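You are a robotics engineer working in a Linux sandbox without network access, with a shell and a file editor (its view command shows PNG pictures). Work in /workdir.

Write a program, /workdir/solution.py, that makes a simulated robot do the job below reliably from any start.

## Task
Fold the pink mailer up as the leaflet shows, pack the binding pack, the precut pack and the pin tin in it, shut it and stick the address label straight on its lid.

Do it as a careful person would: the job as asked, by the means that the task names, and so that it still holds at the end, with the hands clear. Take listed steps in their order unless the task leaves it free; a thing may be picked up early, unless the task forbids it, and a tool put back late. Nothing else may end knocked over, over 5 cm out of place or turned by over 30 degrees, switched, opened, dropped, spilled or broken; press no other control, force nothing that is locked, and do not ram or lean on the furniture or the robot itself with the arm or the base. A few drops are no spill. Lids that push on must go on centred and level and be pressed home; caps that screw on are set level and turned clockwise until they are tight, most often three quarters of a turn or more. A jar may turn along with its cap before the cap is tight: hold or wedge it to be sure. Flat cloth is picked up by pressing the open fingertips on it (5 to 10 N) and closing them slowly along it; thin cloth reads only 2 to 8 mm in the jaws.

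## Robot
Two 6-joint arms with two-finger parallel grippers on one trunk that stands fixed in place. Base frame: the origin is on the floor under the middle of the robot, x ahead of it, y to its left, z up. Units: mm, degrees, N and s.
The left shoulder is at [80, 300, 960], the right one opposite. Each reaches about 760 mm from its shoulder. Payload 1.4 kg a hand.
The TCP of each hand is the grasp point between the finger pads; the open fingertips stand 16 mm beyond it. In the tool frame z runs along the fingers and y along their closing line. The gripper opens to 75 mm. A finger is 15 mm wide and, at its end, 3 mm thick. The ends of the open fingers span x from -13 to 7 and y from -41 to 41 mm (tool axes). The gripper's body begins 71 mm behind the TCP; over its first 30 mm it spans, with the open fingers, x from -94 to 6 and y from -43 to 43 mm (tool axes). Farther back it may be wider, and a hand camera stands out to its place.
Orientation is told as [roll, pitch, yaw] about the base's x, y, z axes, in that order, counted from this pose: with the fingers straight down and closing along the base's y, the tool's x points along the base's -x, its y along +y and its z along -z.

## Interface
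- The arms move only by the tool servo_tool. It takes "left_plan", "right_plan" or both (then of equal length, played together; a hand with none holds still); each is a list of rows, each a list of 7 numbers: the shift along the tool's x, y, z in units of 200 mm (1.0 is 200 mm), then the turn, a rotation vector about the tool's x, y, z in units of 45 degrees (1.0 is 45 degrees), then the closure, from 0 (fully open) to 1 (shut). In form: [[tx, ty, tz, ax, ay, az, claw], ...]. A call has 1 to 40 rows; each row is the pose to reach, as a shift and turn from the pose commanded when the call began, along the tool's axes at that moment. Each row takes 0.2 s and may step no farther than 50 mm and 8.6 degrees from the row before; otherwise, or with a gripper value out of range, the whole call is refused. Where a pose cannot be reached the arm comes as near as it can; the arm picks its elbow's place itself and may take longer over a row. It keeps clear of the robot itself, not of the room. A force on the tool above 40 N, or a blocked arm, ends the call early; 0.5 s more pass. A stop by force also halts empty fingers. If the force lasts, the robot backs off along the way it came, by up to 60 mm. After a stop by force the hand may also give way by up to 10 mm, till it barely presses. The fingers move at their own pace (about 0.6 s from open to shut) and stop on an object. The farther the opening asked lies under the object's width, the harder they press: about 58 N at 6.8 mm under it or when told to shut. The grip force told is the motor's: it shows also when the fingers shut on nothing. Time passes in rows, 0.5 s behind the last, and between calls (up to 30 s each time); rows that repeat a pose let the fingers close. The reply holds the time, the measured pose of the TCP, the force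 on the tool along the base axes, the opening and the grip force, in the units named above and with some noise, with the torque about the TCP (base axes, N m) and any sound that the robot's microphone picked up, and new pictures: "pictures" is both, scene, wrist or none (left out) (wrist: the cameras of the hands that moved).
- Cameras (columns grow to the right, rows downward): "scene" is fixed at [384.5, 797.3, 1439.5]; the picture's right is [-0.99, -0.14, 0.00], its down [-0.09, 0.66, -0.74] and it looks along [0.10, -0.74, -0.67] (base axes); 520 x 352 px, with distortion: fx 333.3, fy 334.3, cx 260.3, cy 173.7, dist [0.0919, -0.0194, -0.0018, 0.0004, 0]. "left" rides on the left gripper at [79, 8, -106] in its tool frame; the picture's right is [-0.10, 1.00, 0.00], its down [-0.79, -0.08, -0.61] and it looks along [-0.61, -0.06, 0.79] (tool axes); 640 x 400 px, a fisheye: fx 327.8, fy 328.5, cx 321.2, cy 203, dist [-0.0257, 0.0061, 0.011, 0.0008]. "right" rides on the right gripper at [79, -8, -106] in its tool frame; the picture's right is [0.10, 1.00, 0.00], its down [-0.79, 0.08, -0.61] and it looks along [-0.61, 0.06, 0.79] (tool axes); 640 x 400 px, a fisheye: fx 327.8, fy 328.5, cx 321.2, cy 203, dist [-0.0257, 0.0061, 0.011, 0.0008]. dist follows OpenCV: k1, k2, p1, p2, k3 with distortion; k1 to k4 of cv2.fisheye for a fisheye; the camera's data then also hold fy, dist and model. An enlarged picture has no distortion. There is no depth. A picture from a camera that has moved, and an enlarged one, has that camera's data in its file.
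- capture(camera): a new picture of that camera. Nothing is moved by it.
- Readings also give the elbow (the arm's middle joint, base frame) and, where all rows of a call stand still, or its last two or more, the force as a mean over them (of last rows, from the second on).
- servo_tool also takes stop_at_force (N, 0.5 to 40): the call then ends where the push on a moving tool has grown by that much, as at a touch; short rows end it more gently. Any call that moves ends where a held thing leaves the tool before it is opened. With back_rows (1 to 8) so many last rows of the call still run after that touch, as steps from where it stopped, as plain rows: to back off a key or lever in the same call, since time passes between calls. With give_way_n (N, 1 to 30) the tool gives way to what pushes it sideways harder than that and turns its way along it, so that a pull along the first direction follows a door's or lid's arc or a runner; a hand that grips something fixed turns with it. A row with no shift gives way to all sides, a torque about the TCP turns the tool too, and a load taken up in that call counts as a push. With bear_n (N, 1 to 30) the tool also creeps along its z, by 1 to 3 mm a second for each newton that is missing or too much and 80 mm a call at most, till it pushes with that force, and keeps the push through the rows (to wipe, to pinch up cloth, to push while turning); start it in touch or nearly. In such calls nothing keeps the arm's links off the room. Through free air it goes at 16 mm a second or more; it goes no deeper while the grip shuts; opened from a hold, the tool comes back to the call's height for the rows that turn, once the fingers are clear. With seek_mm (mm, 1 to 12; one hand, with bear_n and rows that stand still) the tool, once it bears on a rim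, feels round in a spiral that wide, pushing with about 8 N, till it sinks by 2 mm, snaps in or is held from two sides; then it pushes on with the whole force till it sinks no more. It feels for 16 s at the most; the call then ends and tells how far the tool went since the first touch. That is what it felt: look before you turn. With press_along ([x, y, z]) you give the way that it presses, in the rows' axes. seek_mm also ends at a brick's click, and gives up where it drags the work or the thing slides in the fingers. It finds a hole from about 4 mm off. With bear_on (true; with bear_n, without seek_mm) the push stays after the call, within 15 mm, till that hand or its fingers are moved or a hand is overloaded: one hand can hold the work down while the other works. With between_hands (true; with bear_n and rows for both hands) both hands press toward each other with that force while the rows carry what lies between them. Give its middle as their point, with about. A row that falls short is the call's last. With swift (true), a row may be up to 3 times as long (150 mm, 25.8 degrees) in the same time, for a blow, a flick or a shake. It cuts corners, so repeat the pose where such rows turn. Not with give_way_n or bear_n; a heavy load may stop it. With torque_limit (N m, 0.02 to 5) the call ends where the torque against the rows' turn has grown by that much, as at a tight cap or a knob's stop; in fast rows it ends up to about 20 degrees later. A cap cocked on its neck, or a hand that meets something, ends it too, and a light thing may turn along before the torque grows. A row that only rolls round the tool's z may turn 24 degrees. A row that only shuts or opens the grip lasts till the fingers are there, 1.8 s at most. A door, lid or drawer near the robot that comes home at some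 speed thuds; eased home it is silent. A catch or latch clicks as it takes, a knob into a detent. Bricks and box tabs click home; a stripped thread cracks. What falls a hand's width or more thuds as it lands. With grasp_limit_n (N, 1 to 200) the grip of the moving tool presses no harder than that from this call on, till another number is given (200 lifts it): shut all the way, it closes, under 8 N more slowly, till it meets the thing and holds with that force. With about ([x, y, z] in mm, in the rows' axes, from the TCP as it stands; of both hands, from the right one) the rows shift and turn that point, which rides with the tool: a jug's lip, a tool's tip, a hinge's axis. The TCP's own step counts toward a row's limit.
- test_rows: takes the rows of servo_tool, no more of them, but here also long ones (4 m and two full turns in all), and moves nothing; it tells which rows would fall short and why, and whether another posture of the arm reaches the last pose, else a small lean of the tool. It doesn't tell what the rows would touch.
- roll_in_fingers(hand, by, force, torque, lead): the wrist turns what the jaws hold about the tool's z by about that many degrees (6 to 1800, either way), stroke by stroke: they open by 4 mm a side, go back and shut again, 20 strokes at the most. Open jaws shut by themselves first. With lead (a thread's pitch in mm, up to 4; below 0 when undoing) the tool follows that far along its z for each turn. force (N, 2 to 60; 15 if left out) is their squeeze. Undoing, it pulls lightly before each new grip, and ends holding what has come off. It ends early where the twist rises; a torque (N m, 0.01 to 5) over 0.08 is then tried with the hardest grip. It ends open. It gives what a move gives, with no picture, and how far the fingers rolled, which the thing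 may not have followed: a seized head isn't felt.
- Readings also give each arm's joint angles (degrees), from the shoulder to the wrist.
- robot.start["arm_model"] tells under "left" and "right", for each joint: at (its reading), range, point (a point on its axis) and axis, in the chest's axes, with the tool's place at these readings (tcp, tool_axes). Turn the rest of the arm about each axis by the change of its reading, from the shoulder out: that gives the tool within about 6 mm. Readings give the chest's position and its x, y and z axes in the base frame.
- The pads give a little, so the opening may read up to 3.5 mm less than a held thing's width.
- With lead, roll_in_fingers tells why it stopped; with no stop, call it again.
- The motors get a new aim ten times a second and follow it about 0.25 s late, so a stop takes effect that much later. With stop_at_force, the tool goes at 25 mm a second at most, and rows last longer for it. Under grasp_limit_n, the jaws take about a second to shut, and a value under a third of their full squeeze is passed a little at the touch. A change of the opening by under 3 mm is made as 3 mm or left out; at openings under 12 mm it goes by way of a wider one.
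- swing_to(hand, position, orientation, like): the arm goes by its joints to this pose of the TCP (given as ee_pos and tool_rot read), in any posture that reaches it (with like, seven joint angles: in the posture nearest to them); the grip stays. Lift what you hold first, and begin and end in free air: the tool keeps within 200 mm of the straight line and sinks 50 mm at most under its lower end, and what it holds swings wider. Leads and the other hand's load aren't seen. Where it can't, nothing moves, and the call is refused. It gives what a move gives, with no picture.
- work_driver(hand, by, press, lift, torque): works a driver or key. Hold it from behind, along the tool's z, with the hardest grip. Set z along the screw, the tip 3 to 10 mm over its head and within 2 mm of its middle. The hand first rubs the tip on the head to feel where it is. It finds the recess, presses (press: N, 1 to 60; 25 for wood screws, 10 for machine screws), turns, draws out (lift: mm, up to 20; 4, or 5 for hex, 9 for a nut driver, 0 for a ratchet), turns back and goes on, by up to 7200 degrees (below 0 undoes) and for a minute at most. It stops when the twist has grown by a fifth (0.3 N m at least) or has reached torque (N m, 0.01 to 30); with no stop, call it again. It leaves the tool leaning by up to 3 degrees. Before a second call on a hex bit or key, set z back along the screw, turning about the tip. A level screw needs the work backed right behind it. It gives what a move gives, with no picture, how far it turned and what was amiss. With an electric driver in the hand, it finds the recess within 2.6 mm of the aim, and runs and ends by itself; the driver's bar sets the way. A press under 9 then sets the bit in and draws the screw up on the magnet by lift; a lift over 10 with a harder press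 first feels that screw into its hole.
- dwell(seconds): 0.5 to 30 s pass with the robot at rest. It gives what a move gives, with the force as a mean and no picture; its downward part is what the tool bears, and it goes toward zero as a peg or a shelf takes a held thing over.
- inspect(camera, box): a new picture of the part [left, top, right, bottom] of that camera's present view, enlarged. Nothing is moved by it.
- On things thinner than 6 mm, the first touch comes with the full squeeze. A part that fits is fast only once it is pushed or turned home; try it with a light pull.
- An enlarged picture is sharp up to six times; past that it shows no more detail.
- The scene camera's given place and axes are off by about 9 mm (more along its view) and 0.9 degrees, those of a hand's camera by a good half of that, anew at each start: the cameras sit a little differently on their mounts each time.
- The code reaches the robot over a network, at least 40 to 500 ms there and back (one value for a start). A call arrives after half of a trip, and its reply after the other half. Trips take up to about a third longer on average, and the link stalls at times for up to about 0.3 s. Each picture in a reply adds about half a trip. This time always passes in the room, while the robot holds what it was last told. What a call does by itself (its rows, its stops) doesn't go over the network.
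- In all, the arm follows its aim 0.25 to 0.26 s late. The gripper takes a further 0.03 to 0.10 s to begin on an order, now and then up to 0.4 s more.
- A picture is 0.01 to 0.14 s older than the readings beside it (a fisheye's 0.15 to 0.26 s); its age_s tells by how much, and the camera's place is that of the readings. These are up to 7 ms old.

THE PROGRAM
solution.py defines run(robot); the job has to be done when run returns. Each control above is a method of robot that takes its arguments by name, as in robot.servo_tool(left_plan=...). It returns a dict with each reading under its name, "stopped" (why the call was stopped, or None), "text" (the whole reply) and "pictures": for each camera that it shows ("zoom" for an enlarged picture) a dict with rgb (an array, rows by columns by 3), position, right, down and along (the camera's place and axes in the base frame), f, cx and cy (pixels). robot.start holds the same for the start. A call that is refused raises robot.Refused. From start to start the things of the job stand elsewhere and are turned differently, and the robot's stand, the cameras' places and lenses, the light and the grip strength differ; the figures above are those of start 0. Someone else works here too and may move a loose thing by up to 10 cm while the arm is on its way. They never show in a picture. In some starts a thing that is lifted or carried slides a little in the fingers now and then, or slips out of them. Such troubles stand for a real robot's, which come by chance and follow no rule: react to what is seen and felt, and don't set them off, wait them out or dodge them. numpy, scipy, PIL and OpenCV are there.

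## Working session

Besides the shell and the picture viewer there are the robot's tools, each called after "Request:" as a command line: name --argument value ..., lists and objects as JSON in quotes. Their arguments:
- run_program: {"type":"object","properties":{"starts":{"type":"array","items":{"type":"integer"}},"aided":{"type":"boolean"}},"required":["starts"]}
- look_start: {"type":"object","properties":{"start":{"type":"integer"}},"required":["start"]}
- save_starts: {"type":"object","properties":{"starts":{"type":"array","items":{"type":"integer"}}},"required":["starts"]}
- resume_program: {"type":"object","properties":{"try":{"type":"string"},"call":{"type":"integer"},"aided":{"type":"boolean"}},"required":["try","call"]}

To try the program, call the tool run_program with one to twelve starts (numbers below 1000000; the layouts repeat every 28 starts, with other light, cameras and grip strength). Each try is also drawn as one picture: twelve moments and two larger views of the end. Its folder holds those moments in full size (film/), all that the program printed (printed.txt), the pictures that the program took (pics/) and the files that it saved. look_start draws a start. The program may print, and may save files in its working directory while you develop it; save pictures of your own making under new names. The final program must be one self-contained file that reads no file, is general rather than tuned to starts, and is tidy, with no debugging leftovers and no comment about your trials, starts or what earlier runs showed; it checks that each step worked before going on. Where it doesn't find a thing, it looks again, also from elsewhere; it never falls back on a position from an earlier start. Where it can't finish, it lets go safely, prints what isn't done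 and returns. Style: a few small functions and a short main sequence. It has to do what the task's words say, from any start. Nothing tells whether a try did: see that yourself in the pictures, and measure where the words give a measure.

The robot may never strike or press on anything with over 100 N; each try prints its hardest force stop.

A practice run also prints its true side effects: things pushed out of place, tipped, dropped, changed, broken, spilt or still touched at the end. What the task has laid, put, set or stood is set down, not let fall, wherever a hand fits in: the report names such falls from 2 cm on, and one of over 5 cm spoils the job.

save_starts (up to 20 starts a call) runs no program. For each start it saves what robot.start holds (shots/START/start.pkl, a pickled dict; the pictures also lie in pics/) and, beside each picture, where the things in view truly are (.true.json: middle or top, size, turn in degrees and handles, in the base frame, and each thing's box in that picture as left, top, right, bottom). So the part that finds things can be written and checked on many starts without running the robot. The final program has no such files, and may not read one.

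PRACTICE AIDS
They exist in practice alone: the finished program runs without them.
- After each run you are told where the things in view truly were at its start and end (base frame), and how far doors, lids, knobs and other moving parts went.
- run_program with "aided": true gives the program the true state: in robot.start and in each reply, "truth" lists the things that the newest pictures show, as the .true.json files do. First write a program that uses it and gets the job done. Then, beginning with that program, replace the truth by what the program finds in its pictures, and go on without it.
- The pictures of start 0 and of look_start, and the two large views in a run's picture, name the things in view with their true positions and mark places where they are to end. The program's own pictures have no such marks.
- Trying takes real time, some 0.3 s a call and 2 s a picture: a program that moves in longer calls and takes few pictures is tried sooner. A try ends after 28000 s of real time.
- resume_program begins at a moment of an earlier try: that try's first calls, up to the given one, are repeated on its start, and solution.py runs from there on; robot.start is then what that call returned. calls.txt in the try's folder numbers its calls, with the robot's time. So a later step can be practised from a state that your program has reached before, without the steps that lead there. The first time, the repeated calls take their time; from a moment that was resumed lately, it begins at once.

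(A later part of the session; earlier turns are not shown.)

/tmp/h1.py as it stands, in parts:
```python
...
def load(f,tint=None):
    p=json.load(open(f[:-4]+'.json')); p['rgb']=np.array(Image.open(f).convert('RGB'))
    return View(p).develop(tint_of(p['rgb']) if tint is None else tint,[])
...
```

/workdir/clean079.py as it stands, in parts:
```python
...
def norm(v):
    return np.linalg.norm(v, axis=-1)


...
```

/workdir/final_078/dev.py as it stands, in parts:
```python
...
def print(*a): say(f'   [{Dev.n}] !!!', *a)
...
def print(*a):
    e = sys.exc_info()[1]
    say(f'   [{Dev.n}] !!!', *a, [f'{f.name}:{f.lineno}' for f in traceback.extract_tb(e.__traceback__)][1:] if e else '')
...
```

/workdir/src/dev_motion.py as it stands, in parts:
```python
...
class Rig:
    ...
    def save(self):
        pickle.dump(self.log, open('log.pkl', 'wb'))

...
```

Request:
resume_program --try "079_start117" --call 630 --aided true

```text
start 117: the program ran to its end; ended at 1436 s after 4 calls; force stops 0; side effects: swap squares is still touched; picture: runs/082_start117/film.png
truly, at the start (base frame, mm): pink mailer middle [442.0, -127.0, 741.0], turned -95.0 degrees; binding pack middle [499.0, -459.0, 748.0], turned 156.0 degrees; pink mailer inside top [446.0, -128.0, 742.0], turned -95.0 degrees; precut pack middle [550.0, 180.0, 748.0], turned -150.0 degrees; pin tin middle [643.0, 91.0, 748.0], turned 71.0 degrees; address label middle [668.0, -369.0, 815.0], turned -89.0 degrees; pink mailer right inner wall middle [425.0, -317.0, 741.0], turned to 0.0 degrees (shut 90.0, open 0.0); thread guide middle [585.0, -628.0, 753.0], turned -180.0 degrees; pink mailer right wall top middle [428.0, -284.0, 741.0], turned to 0.0 degrees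 (shut 90.0, open 0.0); pink mailer right front ear middle [344.0, -235.0, 741.0], turned to -0.0 degrees (shut 90.0, open 0.0); square mast middle [650.0, -725.0, 834.0], turned -90.0 degrees; pink mailer right outer wall middle [431.0, -251.0, 741.0], turned to -0.0 degrees (shut 90.0, open 0.0)
truly, at the end (base frame, mm): pink mailer middle [434.0, -18.0, 741.0], turned -80.0 degrees; binding pack middle [436.0, -25.0, 750.0], turned -170.0 degrees; pink mailer inside top [438.0, -18.0, 742.0], turned -80.0 degrees; precut pack middle [514.0, 410.0, 799.0], turned -178.0 degrees; pin tin middle [427.0, 468.0, 748.0], turned 61.0 degrees; address label middle [668.0, -369.0, 815.0], turned -89.0 degrees; pink mailer left lid wing middle [514.0, 107.0, 845.0], turned to 0.2 degrees (shut 90.0, open 0.0); pink mailer left wall top middle [418.0, 72.0, 803.0], turned to 89.6 degrees (shut 90.0, open 0.0); pink mailer left outer wall middle [417.0, 74.0, 772.0], turned to 89.6 degrees (shut 90.0, open 0.0); pink mailer left inner wall middle [418.0, 69.0, 773.0], turned to 90.8 degrees (shut 90.0, open 0.0); pink mailer lid middle [533.0, 0.0, 843.0], turned to -44.1 degrees (shut 90.0, open 0.0); pink mailer tuck flap middle [592.0, 11.0, 904.0], turned to 0.2 degrees (shut 90.0, open 0.0); pink mailer back wall middle [492.0, -8.0, 772.0], turned to 88.9 degrees (shut 90.0, open 0.0)
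truly, parts that move: pink mailer right inner wall turns from 90 (shut) to 0 (open) degrees: 0 at the start, 0 to 105.5 on the way, 92.1 at the end; pink mailer right wall top turns from 90 (shut) to 0 (open) degrees: 0 at the start, 0 to 104.2 on the way, 88.2 at the end; pink mailer right front ear turns from 90 (shut) to 0 (open) degrees: -0 at the start, -1.4 to 145.6 on the way, 89.5 at the end; pink mailer right outer wall turns from 90 (shut) to 0 (open) degrees: -0 at the start, -0 to 90.4 on the way, 89.6 at the end; pink mailer left front ear turns from 90 (shut) to 0 (open) degrees: -0 at the start, -1.3 to 145.3 on the way, 89.5 at the end; pink mailer left outer wall turns from 90 (shut) to 0 (open) degrees: -0 at the start, -6.6 to 90.4 on the way, 89.6 at the end; pink mailer left wall top turns from 90 (shut) to 0 (open) degrees: 0 at the start, -9 to 103.7 on the way, 89.6 at the end; pink mailer left inner wall turns from 90 (shut) to 0 (open) degrees: 0 at the start, -9.3 to 107.1 on the way, 90.8 at the end
```

```bash
cd /workdir && cat runs/082_start117/out.txt; ls runs/082_start117/pics | tail -8; python3 - <<'EOF'
import glob,os,numpy as np
from PIL import Image
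fs=sorted(glob.glob('/workdir/runs/082_start117/pics/*_left.png'),key=lambda f:int(os.path.basename(f).split('_')[0]))[-2:]
Image.fromarray(np.hstack([np.array(Image.open(f).convert('RGB'))[::-1,::-1] for f in fs])).save('/workdir/view/a.png')
EOF
```

```text
start [513.1, 408.4, 815.9] [0.0, -5.4, -1.2] 50.7 9.9 [1.2, 1.3, -1.5] None [('pink mailer', [434.0, -18.0, 741.0], -80.0, 0), ('precut pack', [513.0, 410.0, 798.0], -178.0, 1)]
left None None None None None None [('pink mailer', [434.0, -18.0, 741.0], -80.0, 0), ('precut pack', [513.0, 410.0, 798.0], -178.0, 1)]
scene None None None None None None [('pink mailer', [434.0, -18.0, 741.0], -80.0, 0), ('precut pack', [513.0, 410.0, 798.0], -178.0, 1)]
dwell [513.4, 408.5, 816.2] [0.1, -5.5, -1.2] 50.7 9.8 [-0.6, -0.2, 0.0] None [('pink mailer', [434.0, -18.0, 741.0], -80.0, 0), ('precut pack', [514.0, 410.0, 799.0], -178.0, 1)]
left None None None None None None [('pink mailer', [434.0, -18.0, 741.0], -80.0, 0), ('precut pack', [514.0, 410.0, 799.0], -178.0, 1)]
690_left.json
690_left.png
691_scene.json
691_scene.png
693_left.json
693_left.png
```

View /workdir/view/a.png

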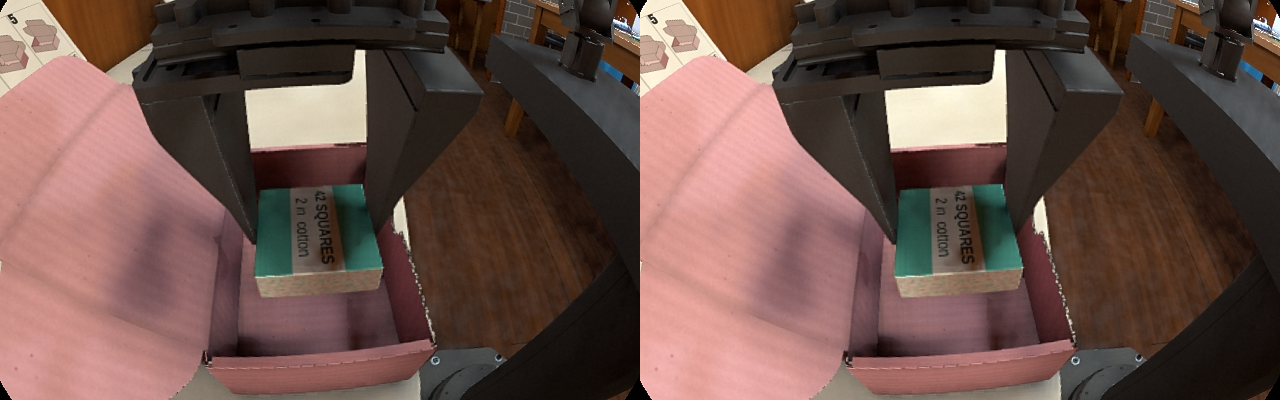

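Request:
resume_program --try "079_start117" --call 631 --aided true

```text
start 117: the program ran to its end; ended at 1443 s after 4 calls; force stops 0; side effects: swap squares is still touched; picture: runs/083_start117/film.png
truly, at the start (base frame, mm): pink mailer middle [442.0, -127.0, 741.0], turned -95.0 degrees; binding pack middle [499.0, -459.0, 748.0], turned 156.0 degrees; pink mailer inside top [446.0, -128.0, 742.0], turned -95.0 degrees; precut pack middle [550.0, 180.0, 748.0], turned -150.0 degrees; pin tin middle [643.0, 91.0, 748.0], turned 71.0 degrees; address label middle [668.0, -369.0, 815.0], turned -89.0 degrees; pink mailer right inner wall middle [425.0, -317.0, 741.0], turned to 0.0 degrees (shut 90.0, open 0.0); thread guide middle [585.0, -628.0, 753.0], turned -180.0 degrees; pink mailer right wall top middle [428.0, -284.0, 741.0], turned to 0.0 degrees (shut 90.0, open 0.0); pink mailer right front ear middle [344.0, -235.0, 741.0], turned to -0.0 degrees (shut 90.0, open 0.0); square mast middle [650.0, -725.0, 834.0], turned -90.0 degrees; pink mailer right outer wall middle [431.0, -251.0, 741.0], turned to -0.0 degrees (shut 90.0, open 0.0)
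truly, at the end (base frame, mm): pink mailer middle [434.0, -18.0, 741.0], turned -80.0 degrees; binding pack middle [436.0, -25.0, 750.0], turned -170.0 degrees; pink mailer inside top [438.0, -18.0, 742.0], turned -80.0 degrees; precut pack middle [426.0, 29.0, 848.0], turned 100.0 degrees; pin tin middle [427.0, 468.0, 748.0], turned 61.0 degrees; address label middle [668.0, -369.0, 815.0], turned -89.0 degrees; pink mailer left wall top middle [418.0, 72.0, 803.0], turned to 89.6 degrees (shut 90.0, open 0.0); pink mailer left inner wall middle [418.0, 69.0, 773.0], turned to 90.8 degrees (shut 90.0, open 0.0); pink mailer left outer wall middle [417.0, 74.0, 772.0], turned to 89.6 degrees (shut 90.0, open 0.0); pink mailer lid middle [533.0, 0.0, 843.0], turned to -44.1 degrees (shut 90.0, open 0.0); pink mailer left lid wing middle [514.0, 107.0, 845.0], turned to 0.2 degrees (shut 90.0, open 0.0); pink mailer back wall middle [492.0, -8.0, 772.0], turned to 88.9 degrees (shut 90.0, open 0.0); pink mailer front wall middle [376.0, -29.0, 772.0], turned to 89.1 degrees (shut 90.0, open 0.0); pink mailer right wall top middle [450.0, -108.0, 803.0], turned to 88.2 degrees (shut 90.0, open 0.0); pink mailer right inner wall middle [450.0, -106.0, 773.0], turned to 92.1 degrees (shut 90.0, open 0.0); pink mailer right outer wall middle [451.0, -110.0, 772.0], turned to 89.6 degrees (shut 90.0, open 0.0)
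truly, parts that move: pink mailer right inner wall turns from 90 (shut) to 0 (open) degrees: 0 at the start, 0 to 92.1 on the way, 92.1 at the end; pink mailer right wall top turns from 90 (shut) to 0 (open) degrees: 0 at the start, 0 to 88.2 on the way, 88.2 at the end; pink mailer right front ear turns from 90 (shut) to 0 (open) degrees: -0 at the start, -0 to -0 on the way, -0 at the end; pink mailer right outer wall turns from 90 (shut) to 0 (open) degrees: -0 at the start, -0 to 89.6 on the way, 89.6 at the end; pink mailer left lid wing turns from 90 (shut) to 0 (open) degrees: 0.2 at the start, 0.2 to 0.2 on the way, 0.2 at the end; pink mailer left wall top turns from 90 (shut) to 0 (open) degrees: 89.6 at the start, 89.6 to 89.6 on the way, 89.6 at the end; pink mailer left inner wall turns from 90 (shut) to 0 (open) degrees: 90.8 at the start, 90.8 to 90.8 on the way, 90.8 at the end; pink mailer lid turns from 90 (shut) to 0 (open) degrees: -44.1 at the start, -44.1 to -44.1 on the way, -44.1 at the end
```

```bash
cd /workdir && cat runs/083_start117/out.txt; cat runs/083_start117/calls.txt | tail -8; python3 - <<'EOF'
import glob,os,numpy as np
from PIL import Image
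fs=sorted(glob.glob('/workdir/runs/083_start117/pics/*_left.png'),key=lambda f:int(os.path.basename(f).split('_')[0]))[-2:]
Image.fromarray(np.hstack([np.array(Image.open(f).convert('RGB'))[::-1,::-1] for f in fs])).save('/workdir/view/a.png')
EOF
```

```text
start [433.3, 37.1, 866.9] [-2.2, -7.1, -83.7] 50.7 9.9 [-6.3, 6.3, -1.9] None [('pink mailer', [434.0, -18.0, 741.0], -80.0, 0), ('precut pack', [425.0, 30.0, 847.0], 100.0, 1)]
left None None None None None None [('pink mailer', [434.0, -18.0, 741.0], -80.0, 0), ('precut pack', [425.0, 29.0, 848.0], 100.0, 1)]
scene None None None None None None [('pink mailer', [434.0, -18.0, 741.0], -80.0, 0), ('precut pack', [425.0, 29.0, 848.0], 100.0, 1)]
dwell [434.3, 37.2, 867.5] [-2.2, -7.3, -83.5] 50.7 9.5 [-1.6, 1.2, -0.8] None [('pink mailer', [434.0, -18.0, 741.0], -80.0, 0), ('precut pack', [426.0, 29.0, 848.0], 100.0, 1)]
left None None None None None None [('pink mailer', [434.0, -18.0, 741.0], -80.0, 0), ('precut pack', [426.0, 29.0, 848.0], 100.0, 1)]
628 1417.0 s servo_tool
629 1420.8 s servo_tool
630 1422.5 s servo_tool
631 1429.4 s servo_tool
632 1429.9 s capture
633 1430.6 s capture
634 1441.8 s dwell
635 1442.3 s capture
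```

View /workdir/view/a.png

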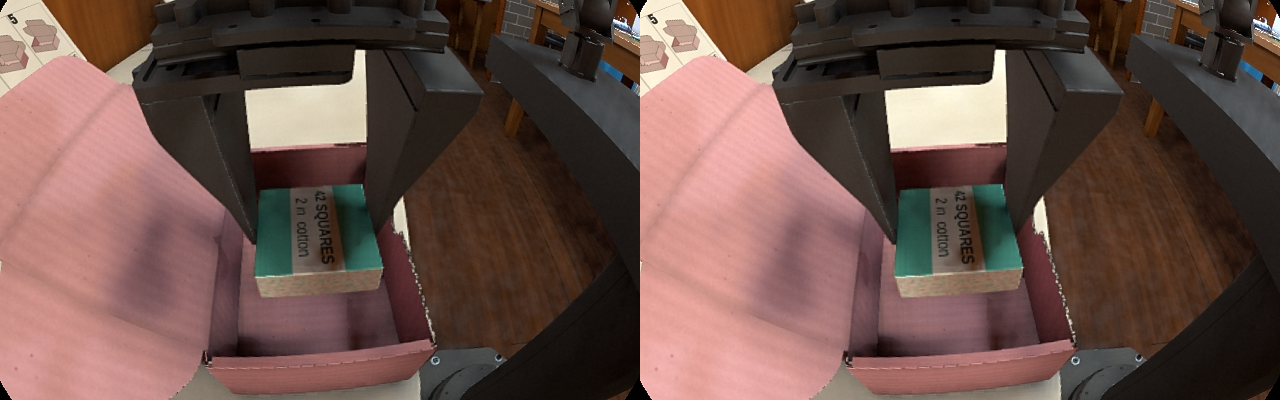

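```bash
cd /workdir && cat > /tmp/s1.py <<'EOF'
import glob,pickle,numpy as np
from scipy.spatial.transform import Rotation
np.set_printoptions(precision=1,suppress=True,linewidth=200)
DOWN=np.diag([-1.,1,-1]); W={'binding pack':(39,79),'precut pack':(50.7,),'pin tin':(35.3,59.4)}; n_c=0
for f in sorted(glob.glob('runs/0[67]*/log.pkl')):
    if int(f[5:8])<67: continue
    log=pickle.load(open(f,'rb'))[0]; cur={}
    for n,tool,kw,r,aims in log:
        if 'left_ee_pos' not in r: continue
        for h in ('left','right'):
            held=None
            if aims[h][1]==0 or kw.get('grasp_limit_n')==12:
                for t in r.get('truth') or []:
                    if t['name'] in W and min(abs(r[h+'_finger_gap']-w) for w in W[t['name']])<2.5 and np.linalg.norm(np.subtract(t['centre'],r[h+'_ee_pos']))<55: held=t
            if held:
                R=Rotation.from_euler('xyz',r[h+'_tool_rot'],degrees=True).as_matrix()@DOWN
                cur.setdefault(h,[]).append((n,held['name'],held['tilt'],held['centre'][2]-r[h+'_ee_pos'][2],r[h+'_grip_force'],r[h+'_finger_gap']))
            elif h in cur:
                c=cur.pop(h); n_c+=1
                dz=np.array([x[3] for x in c]); tl=np.array([x[2] for x in c])
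                if len(c)>2 and (np.ptp(dz)>7 or np.ptp(tl)>6): print(f.split('/')[1],h,c[0][:2],'dz',dz,'tilt',tl,'F',c[-1][4])
print(n_c)
EOF
python3 /tmp/s1.py
```

```text
068_start23 left (173, 'pin tin') dz [-5.9 -7.5  0.1  0.3  0.4  0.7  1.1] tilt [0 1 1 1 0 1 0] F 13.4
070_start0 left (174, 'pin tin') dz [-10.5 -11.1 -15.  -14.3 -14.7 -15.1 -15.2] tilt [0 1 8 1 1 0 0] F 9.8
070_start17 left (192, 'precut pack') dz [ -7.9  -7.4 -12.1 -12.6 -13.1 -12.9 -12.9 -12.7 -12.9] tilt [ 3  3 13  4  3  3  3  3  3] F 12.9
070_start3 left (182, 'pin tin') dz [-15.7 -16.  -14.8 -13.1 -13.8 -14.2 -14.  -14.  -14. ] tilt [ 0  1 13  0  0  1  0  1  0] F 14.0
070_start7 left (657, 'pin tin') dz [-18.9 -19.3 -26.1 -26.9 -26.9 -26.  -26.9 -26.6 -26.3] tilt [0 1 0 0 0 0 0 0 0] F 12.5
070_start9 left (795, 'pin tin') dz [-24.6 -25.3 -30.4 -30.8 -30.8 -30.8 -29.7 -29.3 -29.  -28.6] tilt [ 0  1  1  1  1  1 10  9  9  9] F 11.9
071_start7 left (217, 'precut pack') dz [-22.6 -24.  -16.8 -17.  -16.5 -17.4 -16.8] tilt [0 1 1 1 1 1 1] F 10.7
072_start21 right (155, 'binding pack') dz [ -9.  -10.4 -16.3 -16.6 -16.4 -16.4 -16.2 -16. ] tilt [0 1 1 1 1 1 1 1] F 11.1
072_start7 left (639, 'pin tin') dz [-15.  -15.1 -22.9 -23.1 -23.1 -22.4 -22.2] tilt [0 1 1 1 1 0 0] F 13.5
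072_start9 left (707, 'pin tin') dz [-22.4 -22.7 -30.9 -30.  -30.1 -30.2 -30.4 -30.2 -29.3] tilt [0 0 2 1 1 1 1 0 0] F 13.1
077_start33 left (175, 'precut pack') dz [-10.6 -13.3 -11.1 -12.  -12.3 -12.4 -11.2 -10.5] tilt [0 6 8 9 9 9 5 4] F 10.0
077_start33 left (669, 'precut pack') dz [-14.4 -17.5 -23.5 -23.8 -23.6 -23.1 -23.1 -23.1 -22.8 -22.9] tilt [0 1 0 0 0 0 0 0 0 0] F 10.5
077_start54 left (673, 'pin tin') dz [-13.9 -14.2 -23.2 -22.5 -23.7 -22.9 -22.6 -22.3 -22.1 -22.1] tilt [0 0 6 6 6 6 0 0 0 0] F 11.3
350
```

```bash
cd /workdir && ls final exp tools && wc -l final/*.py
```

```text
exp:
cal.py
e1.py
e10.py
e11.py
e12.py
e13.py
e14.py
e15.py
e16.py
e17.py
e18.py
e19.py
e2.py
e20.py
e21.py
e22.py
e23.py
e24.py
e25.py
e26.py
e27.py
e28.py
e29.py
e3.py
e30.py
e31.py
e32.py
e4.py
e5.py
e6.py
e7.py
e8.py
e9.py
f0.py
f1.py
f2.py
f3.py
f30.py
f31.py
f32.py
mid.py
steps.py
steps2.py
steps3.py
steps4.py
steps_old.py

final:
a_math.py
b_arm.py
c_mailer.py
d_rig.py
dev.py
e_view.py
f_see.py
g_calibrate.py
h_bench.py
i_poses.py
j_plan.py
k_packs.py
l_walls.py
m_lid.py
n_label.py
z_main.py

tools:
audit.py
b.sh
back.py
calib1.py
calib2.py
calib3.py
chain.py
common.py
design.py
dry.py
ed.py
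edges.py
ends.py
fails.sh
feed.py
final.sh
fit0.py
hands.py
hist.py
hook.py
lint.py
lp.py
mk.sh
mkcal.py
montage.py
o.sh
off.py
out.sh
pics.py
plot.py
prof.py
rigs.py
selfcol.py
selfcol2.py
side.py
stiff.py
tops.py
trace.py
truths.py
tune.py
wall.py
when.py
x.sh
   127 final/a_math.py
   110 final/b_arm.py
   119 final/c_mailer.py
   228 final/d_rig.py
   147 final/dev.py
    94 final/e_view.py
   198 final/f_see.py
   116 final/g_calibrate.py
   176 final/h_bench.py
   157 final/i_poses.py
   112 final/j_plan.py
   193 final/k_packs.py
   336 final/l_walls.py
   154 final/m_lid.py
   148 final/n_label.py
    70 final/z_main.py
  2485 total
```

```bash
cd /workdir && cat final/k_packs.py final/m_lid.py
```

```text
# ---------------------------------------------------------------- moving the packs

def grasps(headings, rakes):
    """Tool poses in a pack's frame."""
    return at(7 * UP, lean(*grid(headings, rakes).T))


def grasp_ease(hand, pack, T, grasp):
    things, gap = hand.rig.things(pack), min(pack.width(grasp) + 20, 75)
    return np.min([ease(hand, backed(T @ grasp, way), gap, things) for way in (0, 90)], 0)


def packing_ease(rig, pack, T):
    """How well the pack can be taken from these poses in the way it goes into the box."""
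    return np.max([grasp_ease(rig.hand(pack.side), pack, T, G) for G in grasps(pack.across, [pack.rake])], 0)


def pick(hand, pack, grasp, off=backed):
    """Takes the pack up; off gives the poses on the way there and back."""
    width, expected = pack.width(grasp), pack.T
    above = off(expected @ grasp, 90), min(width + 20, 75)
    hand.travel(*above)
    if not pack.find([hand_view(hand)], expected[:2, 3], (150, 150)):
        find_pack(hand.rig, pack)
        hand.travel(*above)
    if norm(change(expected, pack.T)) > 25:
        raise Failed(f'the {pack.name} has been moved')
    T = pack.T @ grasp
    hand.reach(off(T, 70), 3)
    hand.reach(off(T, 25), 3)
    hand.reach(T)
    put_back, pack.T = functools.partial(put_down, hand, pack, grasp, pack.T, off), None
    if not width - 6 < hand.pinch(12) < width + 3:
        raise Failed(f'the {pack.name} is not between the fingers')
    hand.load = put_back
    hand.move(off(T, 25), off(T, 80), step=20, careful=True)


def put(hand, pack, grasp, T, off):
    """Sets the pack down at T; off gives the poses on the way there and back."""
    width = pack.width(grasp)
    hand.reach(off(T @ grasp, 25), 3, careful=True)
    if hand.opening() < width - 6:
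        raise Failed(f'the {pack.name} has slipped out')
    hand.reach(lifted(T @ grasp, 1))
    hand.set_gap(width + 6)
    hand.load = None
    hand.move(off(T @ grasp, 100), step=20)


def put_down(hand, pack, grasp, T, off=backed):
    """Carries the pack to T, sets it down and sees how it lies."""
    hand.travel(off(T @ grasp, 80), load=45)
    put(hand, pack, grasp, T, off)
    pack.T = T
    if not pack.find([hand_view(hand)], T[:2, 3], (80, 80)):
        find_pack(hand.rig, pack)


def free_room(rig, pack, places, busy):
    """How far a pack at these places stays from the busy points, other things and the table's edges."""
    front, left = rig.bench.inside(places)
    others = [other.points() for other in rig.loose_packs() if other is not pack]
    away = cKDTree(np.vstack([busy, *others])[:, :2]).query(places[..., :2])[0]
    return np.min([away, rig.bench.room(places), front + 15, abs(left) + 20], 0) - norm(pack.size[:2]) / 2


def park(rig, pack, busy):
    """Moves a pack to where it is out of the way and easy to take."""
    if pack.T is None:
        find_pack(rig, pack)
    if min(free_room(rig, pack, pack.T[:3, 3], busy) / 25, packing_ease(rig, pack, pack.T)) > 0.6:
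        return
    places = grid(range(220, 720, 20), range(-560, 640, 20), [TABLE])
    room = np.minimum(free_room(rig, pack, places, busy) / 25, 1.5)
    roomy = room >= min(1, np.sort(room)[-60])
    T = lying(*places[roomy, :2].T[..., None], np.arange(0, 360, 30))
    worth = np.minimum(room[roomy, None], packing_ease(rig, pack, T))
    worth = np.minimum(worth, 1.5) - norm(T[..., :3, 3] - pack.T[:3, 3]) / 1000
    order = np.argsort(-worth, None)[:300]
    T, worth, options = T.reshape(-1, 4, 4)[order], worth.ravel()[order], []
    for hand, grasp in itertools.product(rig.hands, grasps(range(0, 360, 90), (0, 15, 30, 45))):
        if pack.width(grasp) < 62:
            scores = np.minimum(grasp_ease(hand, pack, T, grasp), min(grasp_ease(hand, pack, pack.T, grasp), 1.5))
            scores = np.minimum(scores, worth) + 0.1 * (scores + worth) - pack.width(grasp) / 500
            options.append((scores.max(), hand, grasp, T[scores.argmax()]))
    _, hand, grasp, goal = max(options, key=lambda option: option[0])
    hand.other.rest()
    pick(hand, pack, grasp)
    put_down(hand, pack, grasp, goal)


def move_aside(rig, pack):
    """Moves a pack out of the way of the blank and the hands."""
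    spaces = [STAGES[name].space(rig, M) for name, M in rig.places.items()]
    swept = apply(drag_path(rig, rig.places['front'], ()), SURFACE[::3]).reshape(-1, 3)
    park(rig, pack, np.vstack([*spaces, swept]))


# ---------------------------------------------------------------- dragging the flat blank

DRAG_SPOTS = np.array([(s * u, v, 0) for s in (1, -1) for u, v in (
    (190, 0), (124, 30), (124, -30), (115, 86), (115, -86), (110, 185), (50, -90), (50, 205), (50, 150), (50, 90),
    (50, 262), (60, 30), (60, -30), (15, 0))])


def drag_path(rig, goal, packs):
    """Poses that lead the mailer to the goal, in a bow round whatever stands on the table."""
    tree = cKDTree(np.vstack([rig.bench.feet] + [pack.points() for pack in packs])[:, :2])
    outline = placed(folded(rig.box.angles), RIM_PANEL[::5], RIM[::5])
    first, last, t = rig.box.M @ pose(HEART), goal @ pose(HEART), np.linspace(0, 1, 25)[:, None]
    turn, best = wrapped(yaw_of(last) - yaw_of(first)), (np.inf, None)
    for *bow, turn in grid(*[range(-120, 121, 40)] * 2, (turn, turn - 360 * np.sign(turn))):
        hearts = first[:3, 3] * (1 - t) + last[:3, 3] * t + vec(*bow, 0) * np.minimum(1.5 * sin(180 * t), 1)
        path = lying(*hearts[:, :2].T, yaw_of(first) + turn * t[:, 0]) @ pose(-HEART)
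        rim = apply(path, outline)
        room = tree.query(rim[..., :2], distance_upper_bound=25)[0].min(1)
        room = np.min([room, rig.bench.inside(hearts)[0] - 70, 590 - hearts[:, 0]], 0)
        way = np.r_[0, norm(np.diff(rim, axis=0)).max(1).cumsum()]
        wanted = np.minimum(np.minimum(room[0] + 0.15 * way, room[-1] + 0.15 * (way[-1] - way)), 25)
        best = min(best, (way[-1] + 40 * np.maximum(wanted - room, 0).mean(), path), key=lambda tried: tried[0])
    return best[1]


def drag_tracks(rig, path):
    """How well the hands can follow two spots of the blank along a path, their common tilt, and the spots' tracks."""
    tracks, things, options = np.swapaxes(apply(path, DRAG_SPOTS), 0, 1), rig.things(rig.box), []
    apart, span = (tracks[:, None, :, 1] - tracks[:, :, 1]).min(2), norm(DRAG_SPOTS[:, None] - DRAG_SPOTS)
    for tilt in (-3, 10, 22):
        poses = [at(tracks, lean(-25 * hand.side, tilt)) for hand in rig.hands]
        scores = [np.minimum(ease(hand, T, 0, things) - 0.3, (rig.bench.inside(tracks)[0] - 15) / 20).min(1)
                  for hand, T in zip(rig.hands, poses)]
        worth = np.minimum(np.minimum(np.minimum.outer(*scores), (apart - 110) / 30), 1)
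        pairs = np.unravel_index(np.argsort(-worth - span / 500, None)[:60], worth.shape)
        gaps = arm_gap(*(hand.shapes(hand.solve(T[k])[0]) for hand, T, k in zip(rig.hands, poses, pairs))).min(1)
        worth = np.minimum(worth[pairs], gaps / 25)
        best = (worth + span[pairs] / 500).argmax()
        options.append((worth[best] - tilt / 60, tilt, {hand: tracks[k[best]] for hand, k in zip(rig.hands, pairs)}))
    return max(options, key=lambda option: option[0])


def drag(rig, tilt, tracks):
    """Drags the blank with the shut fingers of both hands, pressed on it, along their tracks."""
    aims, count = {hand: track[0] for hand, track in tracks.items()}, len(tracks[rig.left])
    bear = {'bear_n': 1.5, 'press_along': (lean(0, tilt).T @ -UP).tolist()}

    def above(hand, height):
        return at(aims[hand] + height * UP, lean(-25 * hand.side, tilt))

    def go(heights, **options):
        rig.move({hand: [above(hand, height) for height in heights] for hand in rig.hands}, **options)

    def tip(hand):
        return apply(hand.pose(), TIP) * (1, 1, 0) + TABLE * UP

    for hand in sorted(rig.hands, key=lambda hand: hand.side * (tip(hand) - aims[hand])[1]):
        hand.travel(above(hand, 50), 0)
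    go((15, 0), step=15)
    go((0,), hold=5, **bear)
    tracks = {hand: track + tip(hand) - track[0] for hand, track in tracks.items()}
    for k in range(1, count + 7):
        lags = {hand: track[min(k, count - 1)] - tip(hand) for hand, track in tracks.items()}
        if k >= count and max(map(norm, lags.values())) < 4:
            break
        aims = {hand: aims[hand] + lag * min(0.8, 35 / (norm(lag) + 1e-9)) for hand, lag in lags.items()}
        go((0,), step=4, hold=1, **bear)
    aims = {hand: tip(hand) for hand in rig.hands}
    go((5, 60), step=15)
    for hand in rig.hands:
        hand.settle()


def drag_to_edge(rig):
    """Drags the blank, stroke by stroke, to where its front wall can be raised."""
    stage, goal = STAGES['front'], rig.places['front']
    enough = min(stage.ease(rig, goal), 1) - 0.6
    for count in range(10):
        look(rig)
        if stage.ease(rig, rig.box.M) > enough - count / 30 and overhanging(rig.bench, rig.box.M) > 0.4:
            return
        path = drag_path(rig, goal, rig.loose_packs())
        way = np.r_[0, norm(np.diff(apply(path, DRAG_SPOTS[[1, 16]]), axis=0)).max(1).cumsum()]
        strokes = []
        for length in np.minimum(way[-1], (200, 130, 70)):
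            part = path[abs(way - np.linspace(0, length, int(length / 30) + 2)[:, None]).argmin(1)]
            worth, *stroke = drag_tracks(rig, np.array([*part[:-1], between(part[0], part[-1], 1.1, HEART)]))
            strokes.append((worth + length / 300, stroke, part[-1]))
        _, stroke, end = max(strokes, key=lambda option: option[0])
        drag(rig, *stroke)
        rig.box.M = end
    raise Failed('the blank could not be dragged to the edge of the table')


# ---------------------------------------------------------------- packing

def misplaced(rig, name):
    stage = STAGES[name]
    return stage.ease(rig, rig.box.M) < min(0.6 * stage.ease(rig, rig.places[name]), 0.5)


def place_box(rig):
    """Has the open box stand free where it can be packed."""
    look(rig)
    if misplaced(rig, 'packing'):
        hold_wall(rig.left, rig.places['packing'])
    release(rig.left)


def view_into_box(hand, pack):
    approach(hand, lifted(slot(pack), 100), 75)
    return hand_view(hand)


def stow(rig, pack):
    """Sets a pack down in its slot in the box; one that has slipped out and fallen in is first taken up again."""
    hand, box = rig.hand(pack.side), rig.box
    place_box(rig)
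    hand.other.rest()
    if pack.T is None:
        find_pack(rig, pack, [view_into_box(hand, pack)])
    fallen_in = NAMES[panel_at(apply(inv(box.M), pack.T[:3, 3]))] == 'floor'
    if not fallen_in and packing_ease(rig, pack, pack.T) < 0.2:
        park(rig, pack, box.points())
        hand.other.rest()
    grasp = max(grasps(pack.across, [pack.rake]), key=lambda G: grasp_ease(hand, pack, pack.T, G))
    pick(hand, pack, grasp, lifted if fallen_in else backed)
    approach(hand, lifted(slot(pack), 95), 0, 45)
    put(hand, pack, grasp, box.M @ slot(pack) @ inv(grasp), lifted)
    view = view_into_box(hand, pack)
    if view.plan(pack.shows(view), apply(box.M, level(range(-84, 85, 2), range(-54, 55, 2), 16))).mean() < 0.03:
        raise Failed(f'the {pack.name} is not in the box')


# ---------------------------------------------------------------- the lid

def hold_lid(rig, lid, stage):
    """Has the left hand hold the lid, across its flat wing, at this angle, with the box where a stage needs it."""
    left, box = rig.left, rig.box
    if not left.hold:
        rig.right.rest()
        if box.angles['lid'] < -20:
            place_box(rig)
        take_hold(left, 'lid', lambda angles: lid_clamp(angles['lid']), 40, 90)
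    left.move(*[box.M @ lid_clamp(angle) for angle in sweep(box.angles['lid'], lid, 8)], step=15, hold=1)
    left.grip = lid_clamp(lid)
    box.expect({'lid': lid}, 4)
    if misplaced(rig, stage):
        rig.right.rest()
        carry(left, rig.places[stage])
    left.reach(box.M @ left.grip, 3)


def wrap_flap(hand, name, peak):
    """Pushes a flap of the lid round with one finger, and pinches it over against the other."""
    rig, box, holder = hand.rig, hand.rig.box, hand.other
    approach(hand, *flap_entry(name, box.angles)[0])
    angles, held = box.angles, inv(holder.pose()) @ box.M
    hand.move(*[(box.M @ T, gap) for T, gap in flap_entry(name, angles)], step=20)
    box.expect({name: 45}, 25)
    stops = [flap_stop(name, angles, a, np.interp(a, (peak - 35, peak - 5), (26, 0))) for a in sweep(angles[name], peak, 15)]
    hand.steer(stops, lambda: holder.pose() @ held, limit=5, within=5)
    note_peak(rig)
    rig.wait(30)
    leave = [(box.M @ T, gap) for T, gap, _ in (flap_stop(name, angles, share * peak) for share in (0.86, 0.7, 0.52))]
    hand.move(*leave, (backed(leave[-1][0], 45), 74), step=15)
    box.expect({name: 0.6 * peak}, 8)
    box.expect({'lid': angles['lid']}, 4)
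    look_from(hand)


def fold_flap(hand, name, wanted):
    box, peak = hand.rig.box, wanted / 0.6
    for _ in range(4):
        if box.angles[name] < wanted - 6:
            wrap_flap(hand, name, peak)
            peak = min(peak + np.clip((wanted - box.angles[name]) / 0.6, 5, 15), 175)
    check(box, name, wanted - 8, 115)


def fold_tuck(rig):
    hold_lid(rig, 15, 'packing')
    fold_flap(rig.right, 'tuck', 70)


def fold_right_wing(rig):
    hold_lid(rig, -8, 'packing')
    fold_flap(rig.right, 'right wing', 92)


def fold_left_wing(rig):
    look(rig)
    take_hold(rig.right, 'tuck', lambda angles: tuck_clamp(angles['lid'], angles['tuck']), 40, 55)
    release(rig.left)
    fold_flap(rig.left, 'left wing', 92)


def hook_lid(rig):
    """Pinches the tuck in against the lid, and leads it down behind the front wall, while the left hand holds the box."""
    left, right, box = rig.left, rig.right, rig.box
    off = bear_on_wall(left, CLEAR_OF_WING, 8)
    T, gap, _ = hook_stop(box.angles['lid'], box.angles['tuck'], 18, 6)
    approach(right, backed(T, 25), gap)
    lid, tuck = box.angles['lid'], box.angles['tuck']
    T, gap, _ = hook_stop(lid, tuck, 18, 6)
    right.move((box.M @ T, gap), step=15, hold=1)
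    pinched = np.clip(52, lid, lid + 22)
    stops = [hook_stop(lid + (pinched - lid) * t * t, tuck + (119 - tuck) * min(1.3 * t, 1), 18 - 22 * t)
             for t in (0.25, 0.45, 0.62, 0.8, 1)]
    stops += [hook_stop(angle, 119, np.interp(angle, (40, 65), (-4, 0))) for angle in sweep(pinched, 72, 9)[1:]]
    box.expect({'lid': 45}, 25)
    right.steer(stops, box.M, limit=3, within=3, step=8)
    note_peak(rig)
    left.move(*off, step=10)


def shut(rig):
    right, box = rig.right, rig.box
    rig.left.rest()
    release(right)
    box.expect({'lid': box.angles['lid']}, 8)
    look_from(right)
    if box.angles['lid'] < 70:
        hook_lid(rig)
    else:
        approach(right, lifted(lid_press(73)[0], 20), 40)
    pad, T = finger(-27), box.M @ lid_press(90)[0]
    right.steer([lid_press(angle) for angle in (73, 75, 78, 83, 90)], box.M, limit=3, within=3, point=pad, step=8)
    for force in (4, 8, 14):
        right.move(right.loaded(T, -force * UP, pad), hold=2)
    jammed = (apply(right.pose(), pad) - apply(T, pad))[2] > 2
    right.move(T, lifted(T, 90), step=15)
    box.expect({'lid': 90, 'tuck': 90}, 4)
    rig.wait(10)
    if jammed:
        raise Failed('the lid does not go home')
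    if has_sprung_up(rig):
        raise Failed('the lid has sprung up again')
    box.expect({'lid': 90}, 2)


def has_sprung_up(rig):
    rig.rest()
    rig.box.expect({'lid': rig.box.angles['lid']}, 8)
    look(rig)
    return rig.box.angles['lid'] < 80
```

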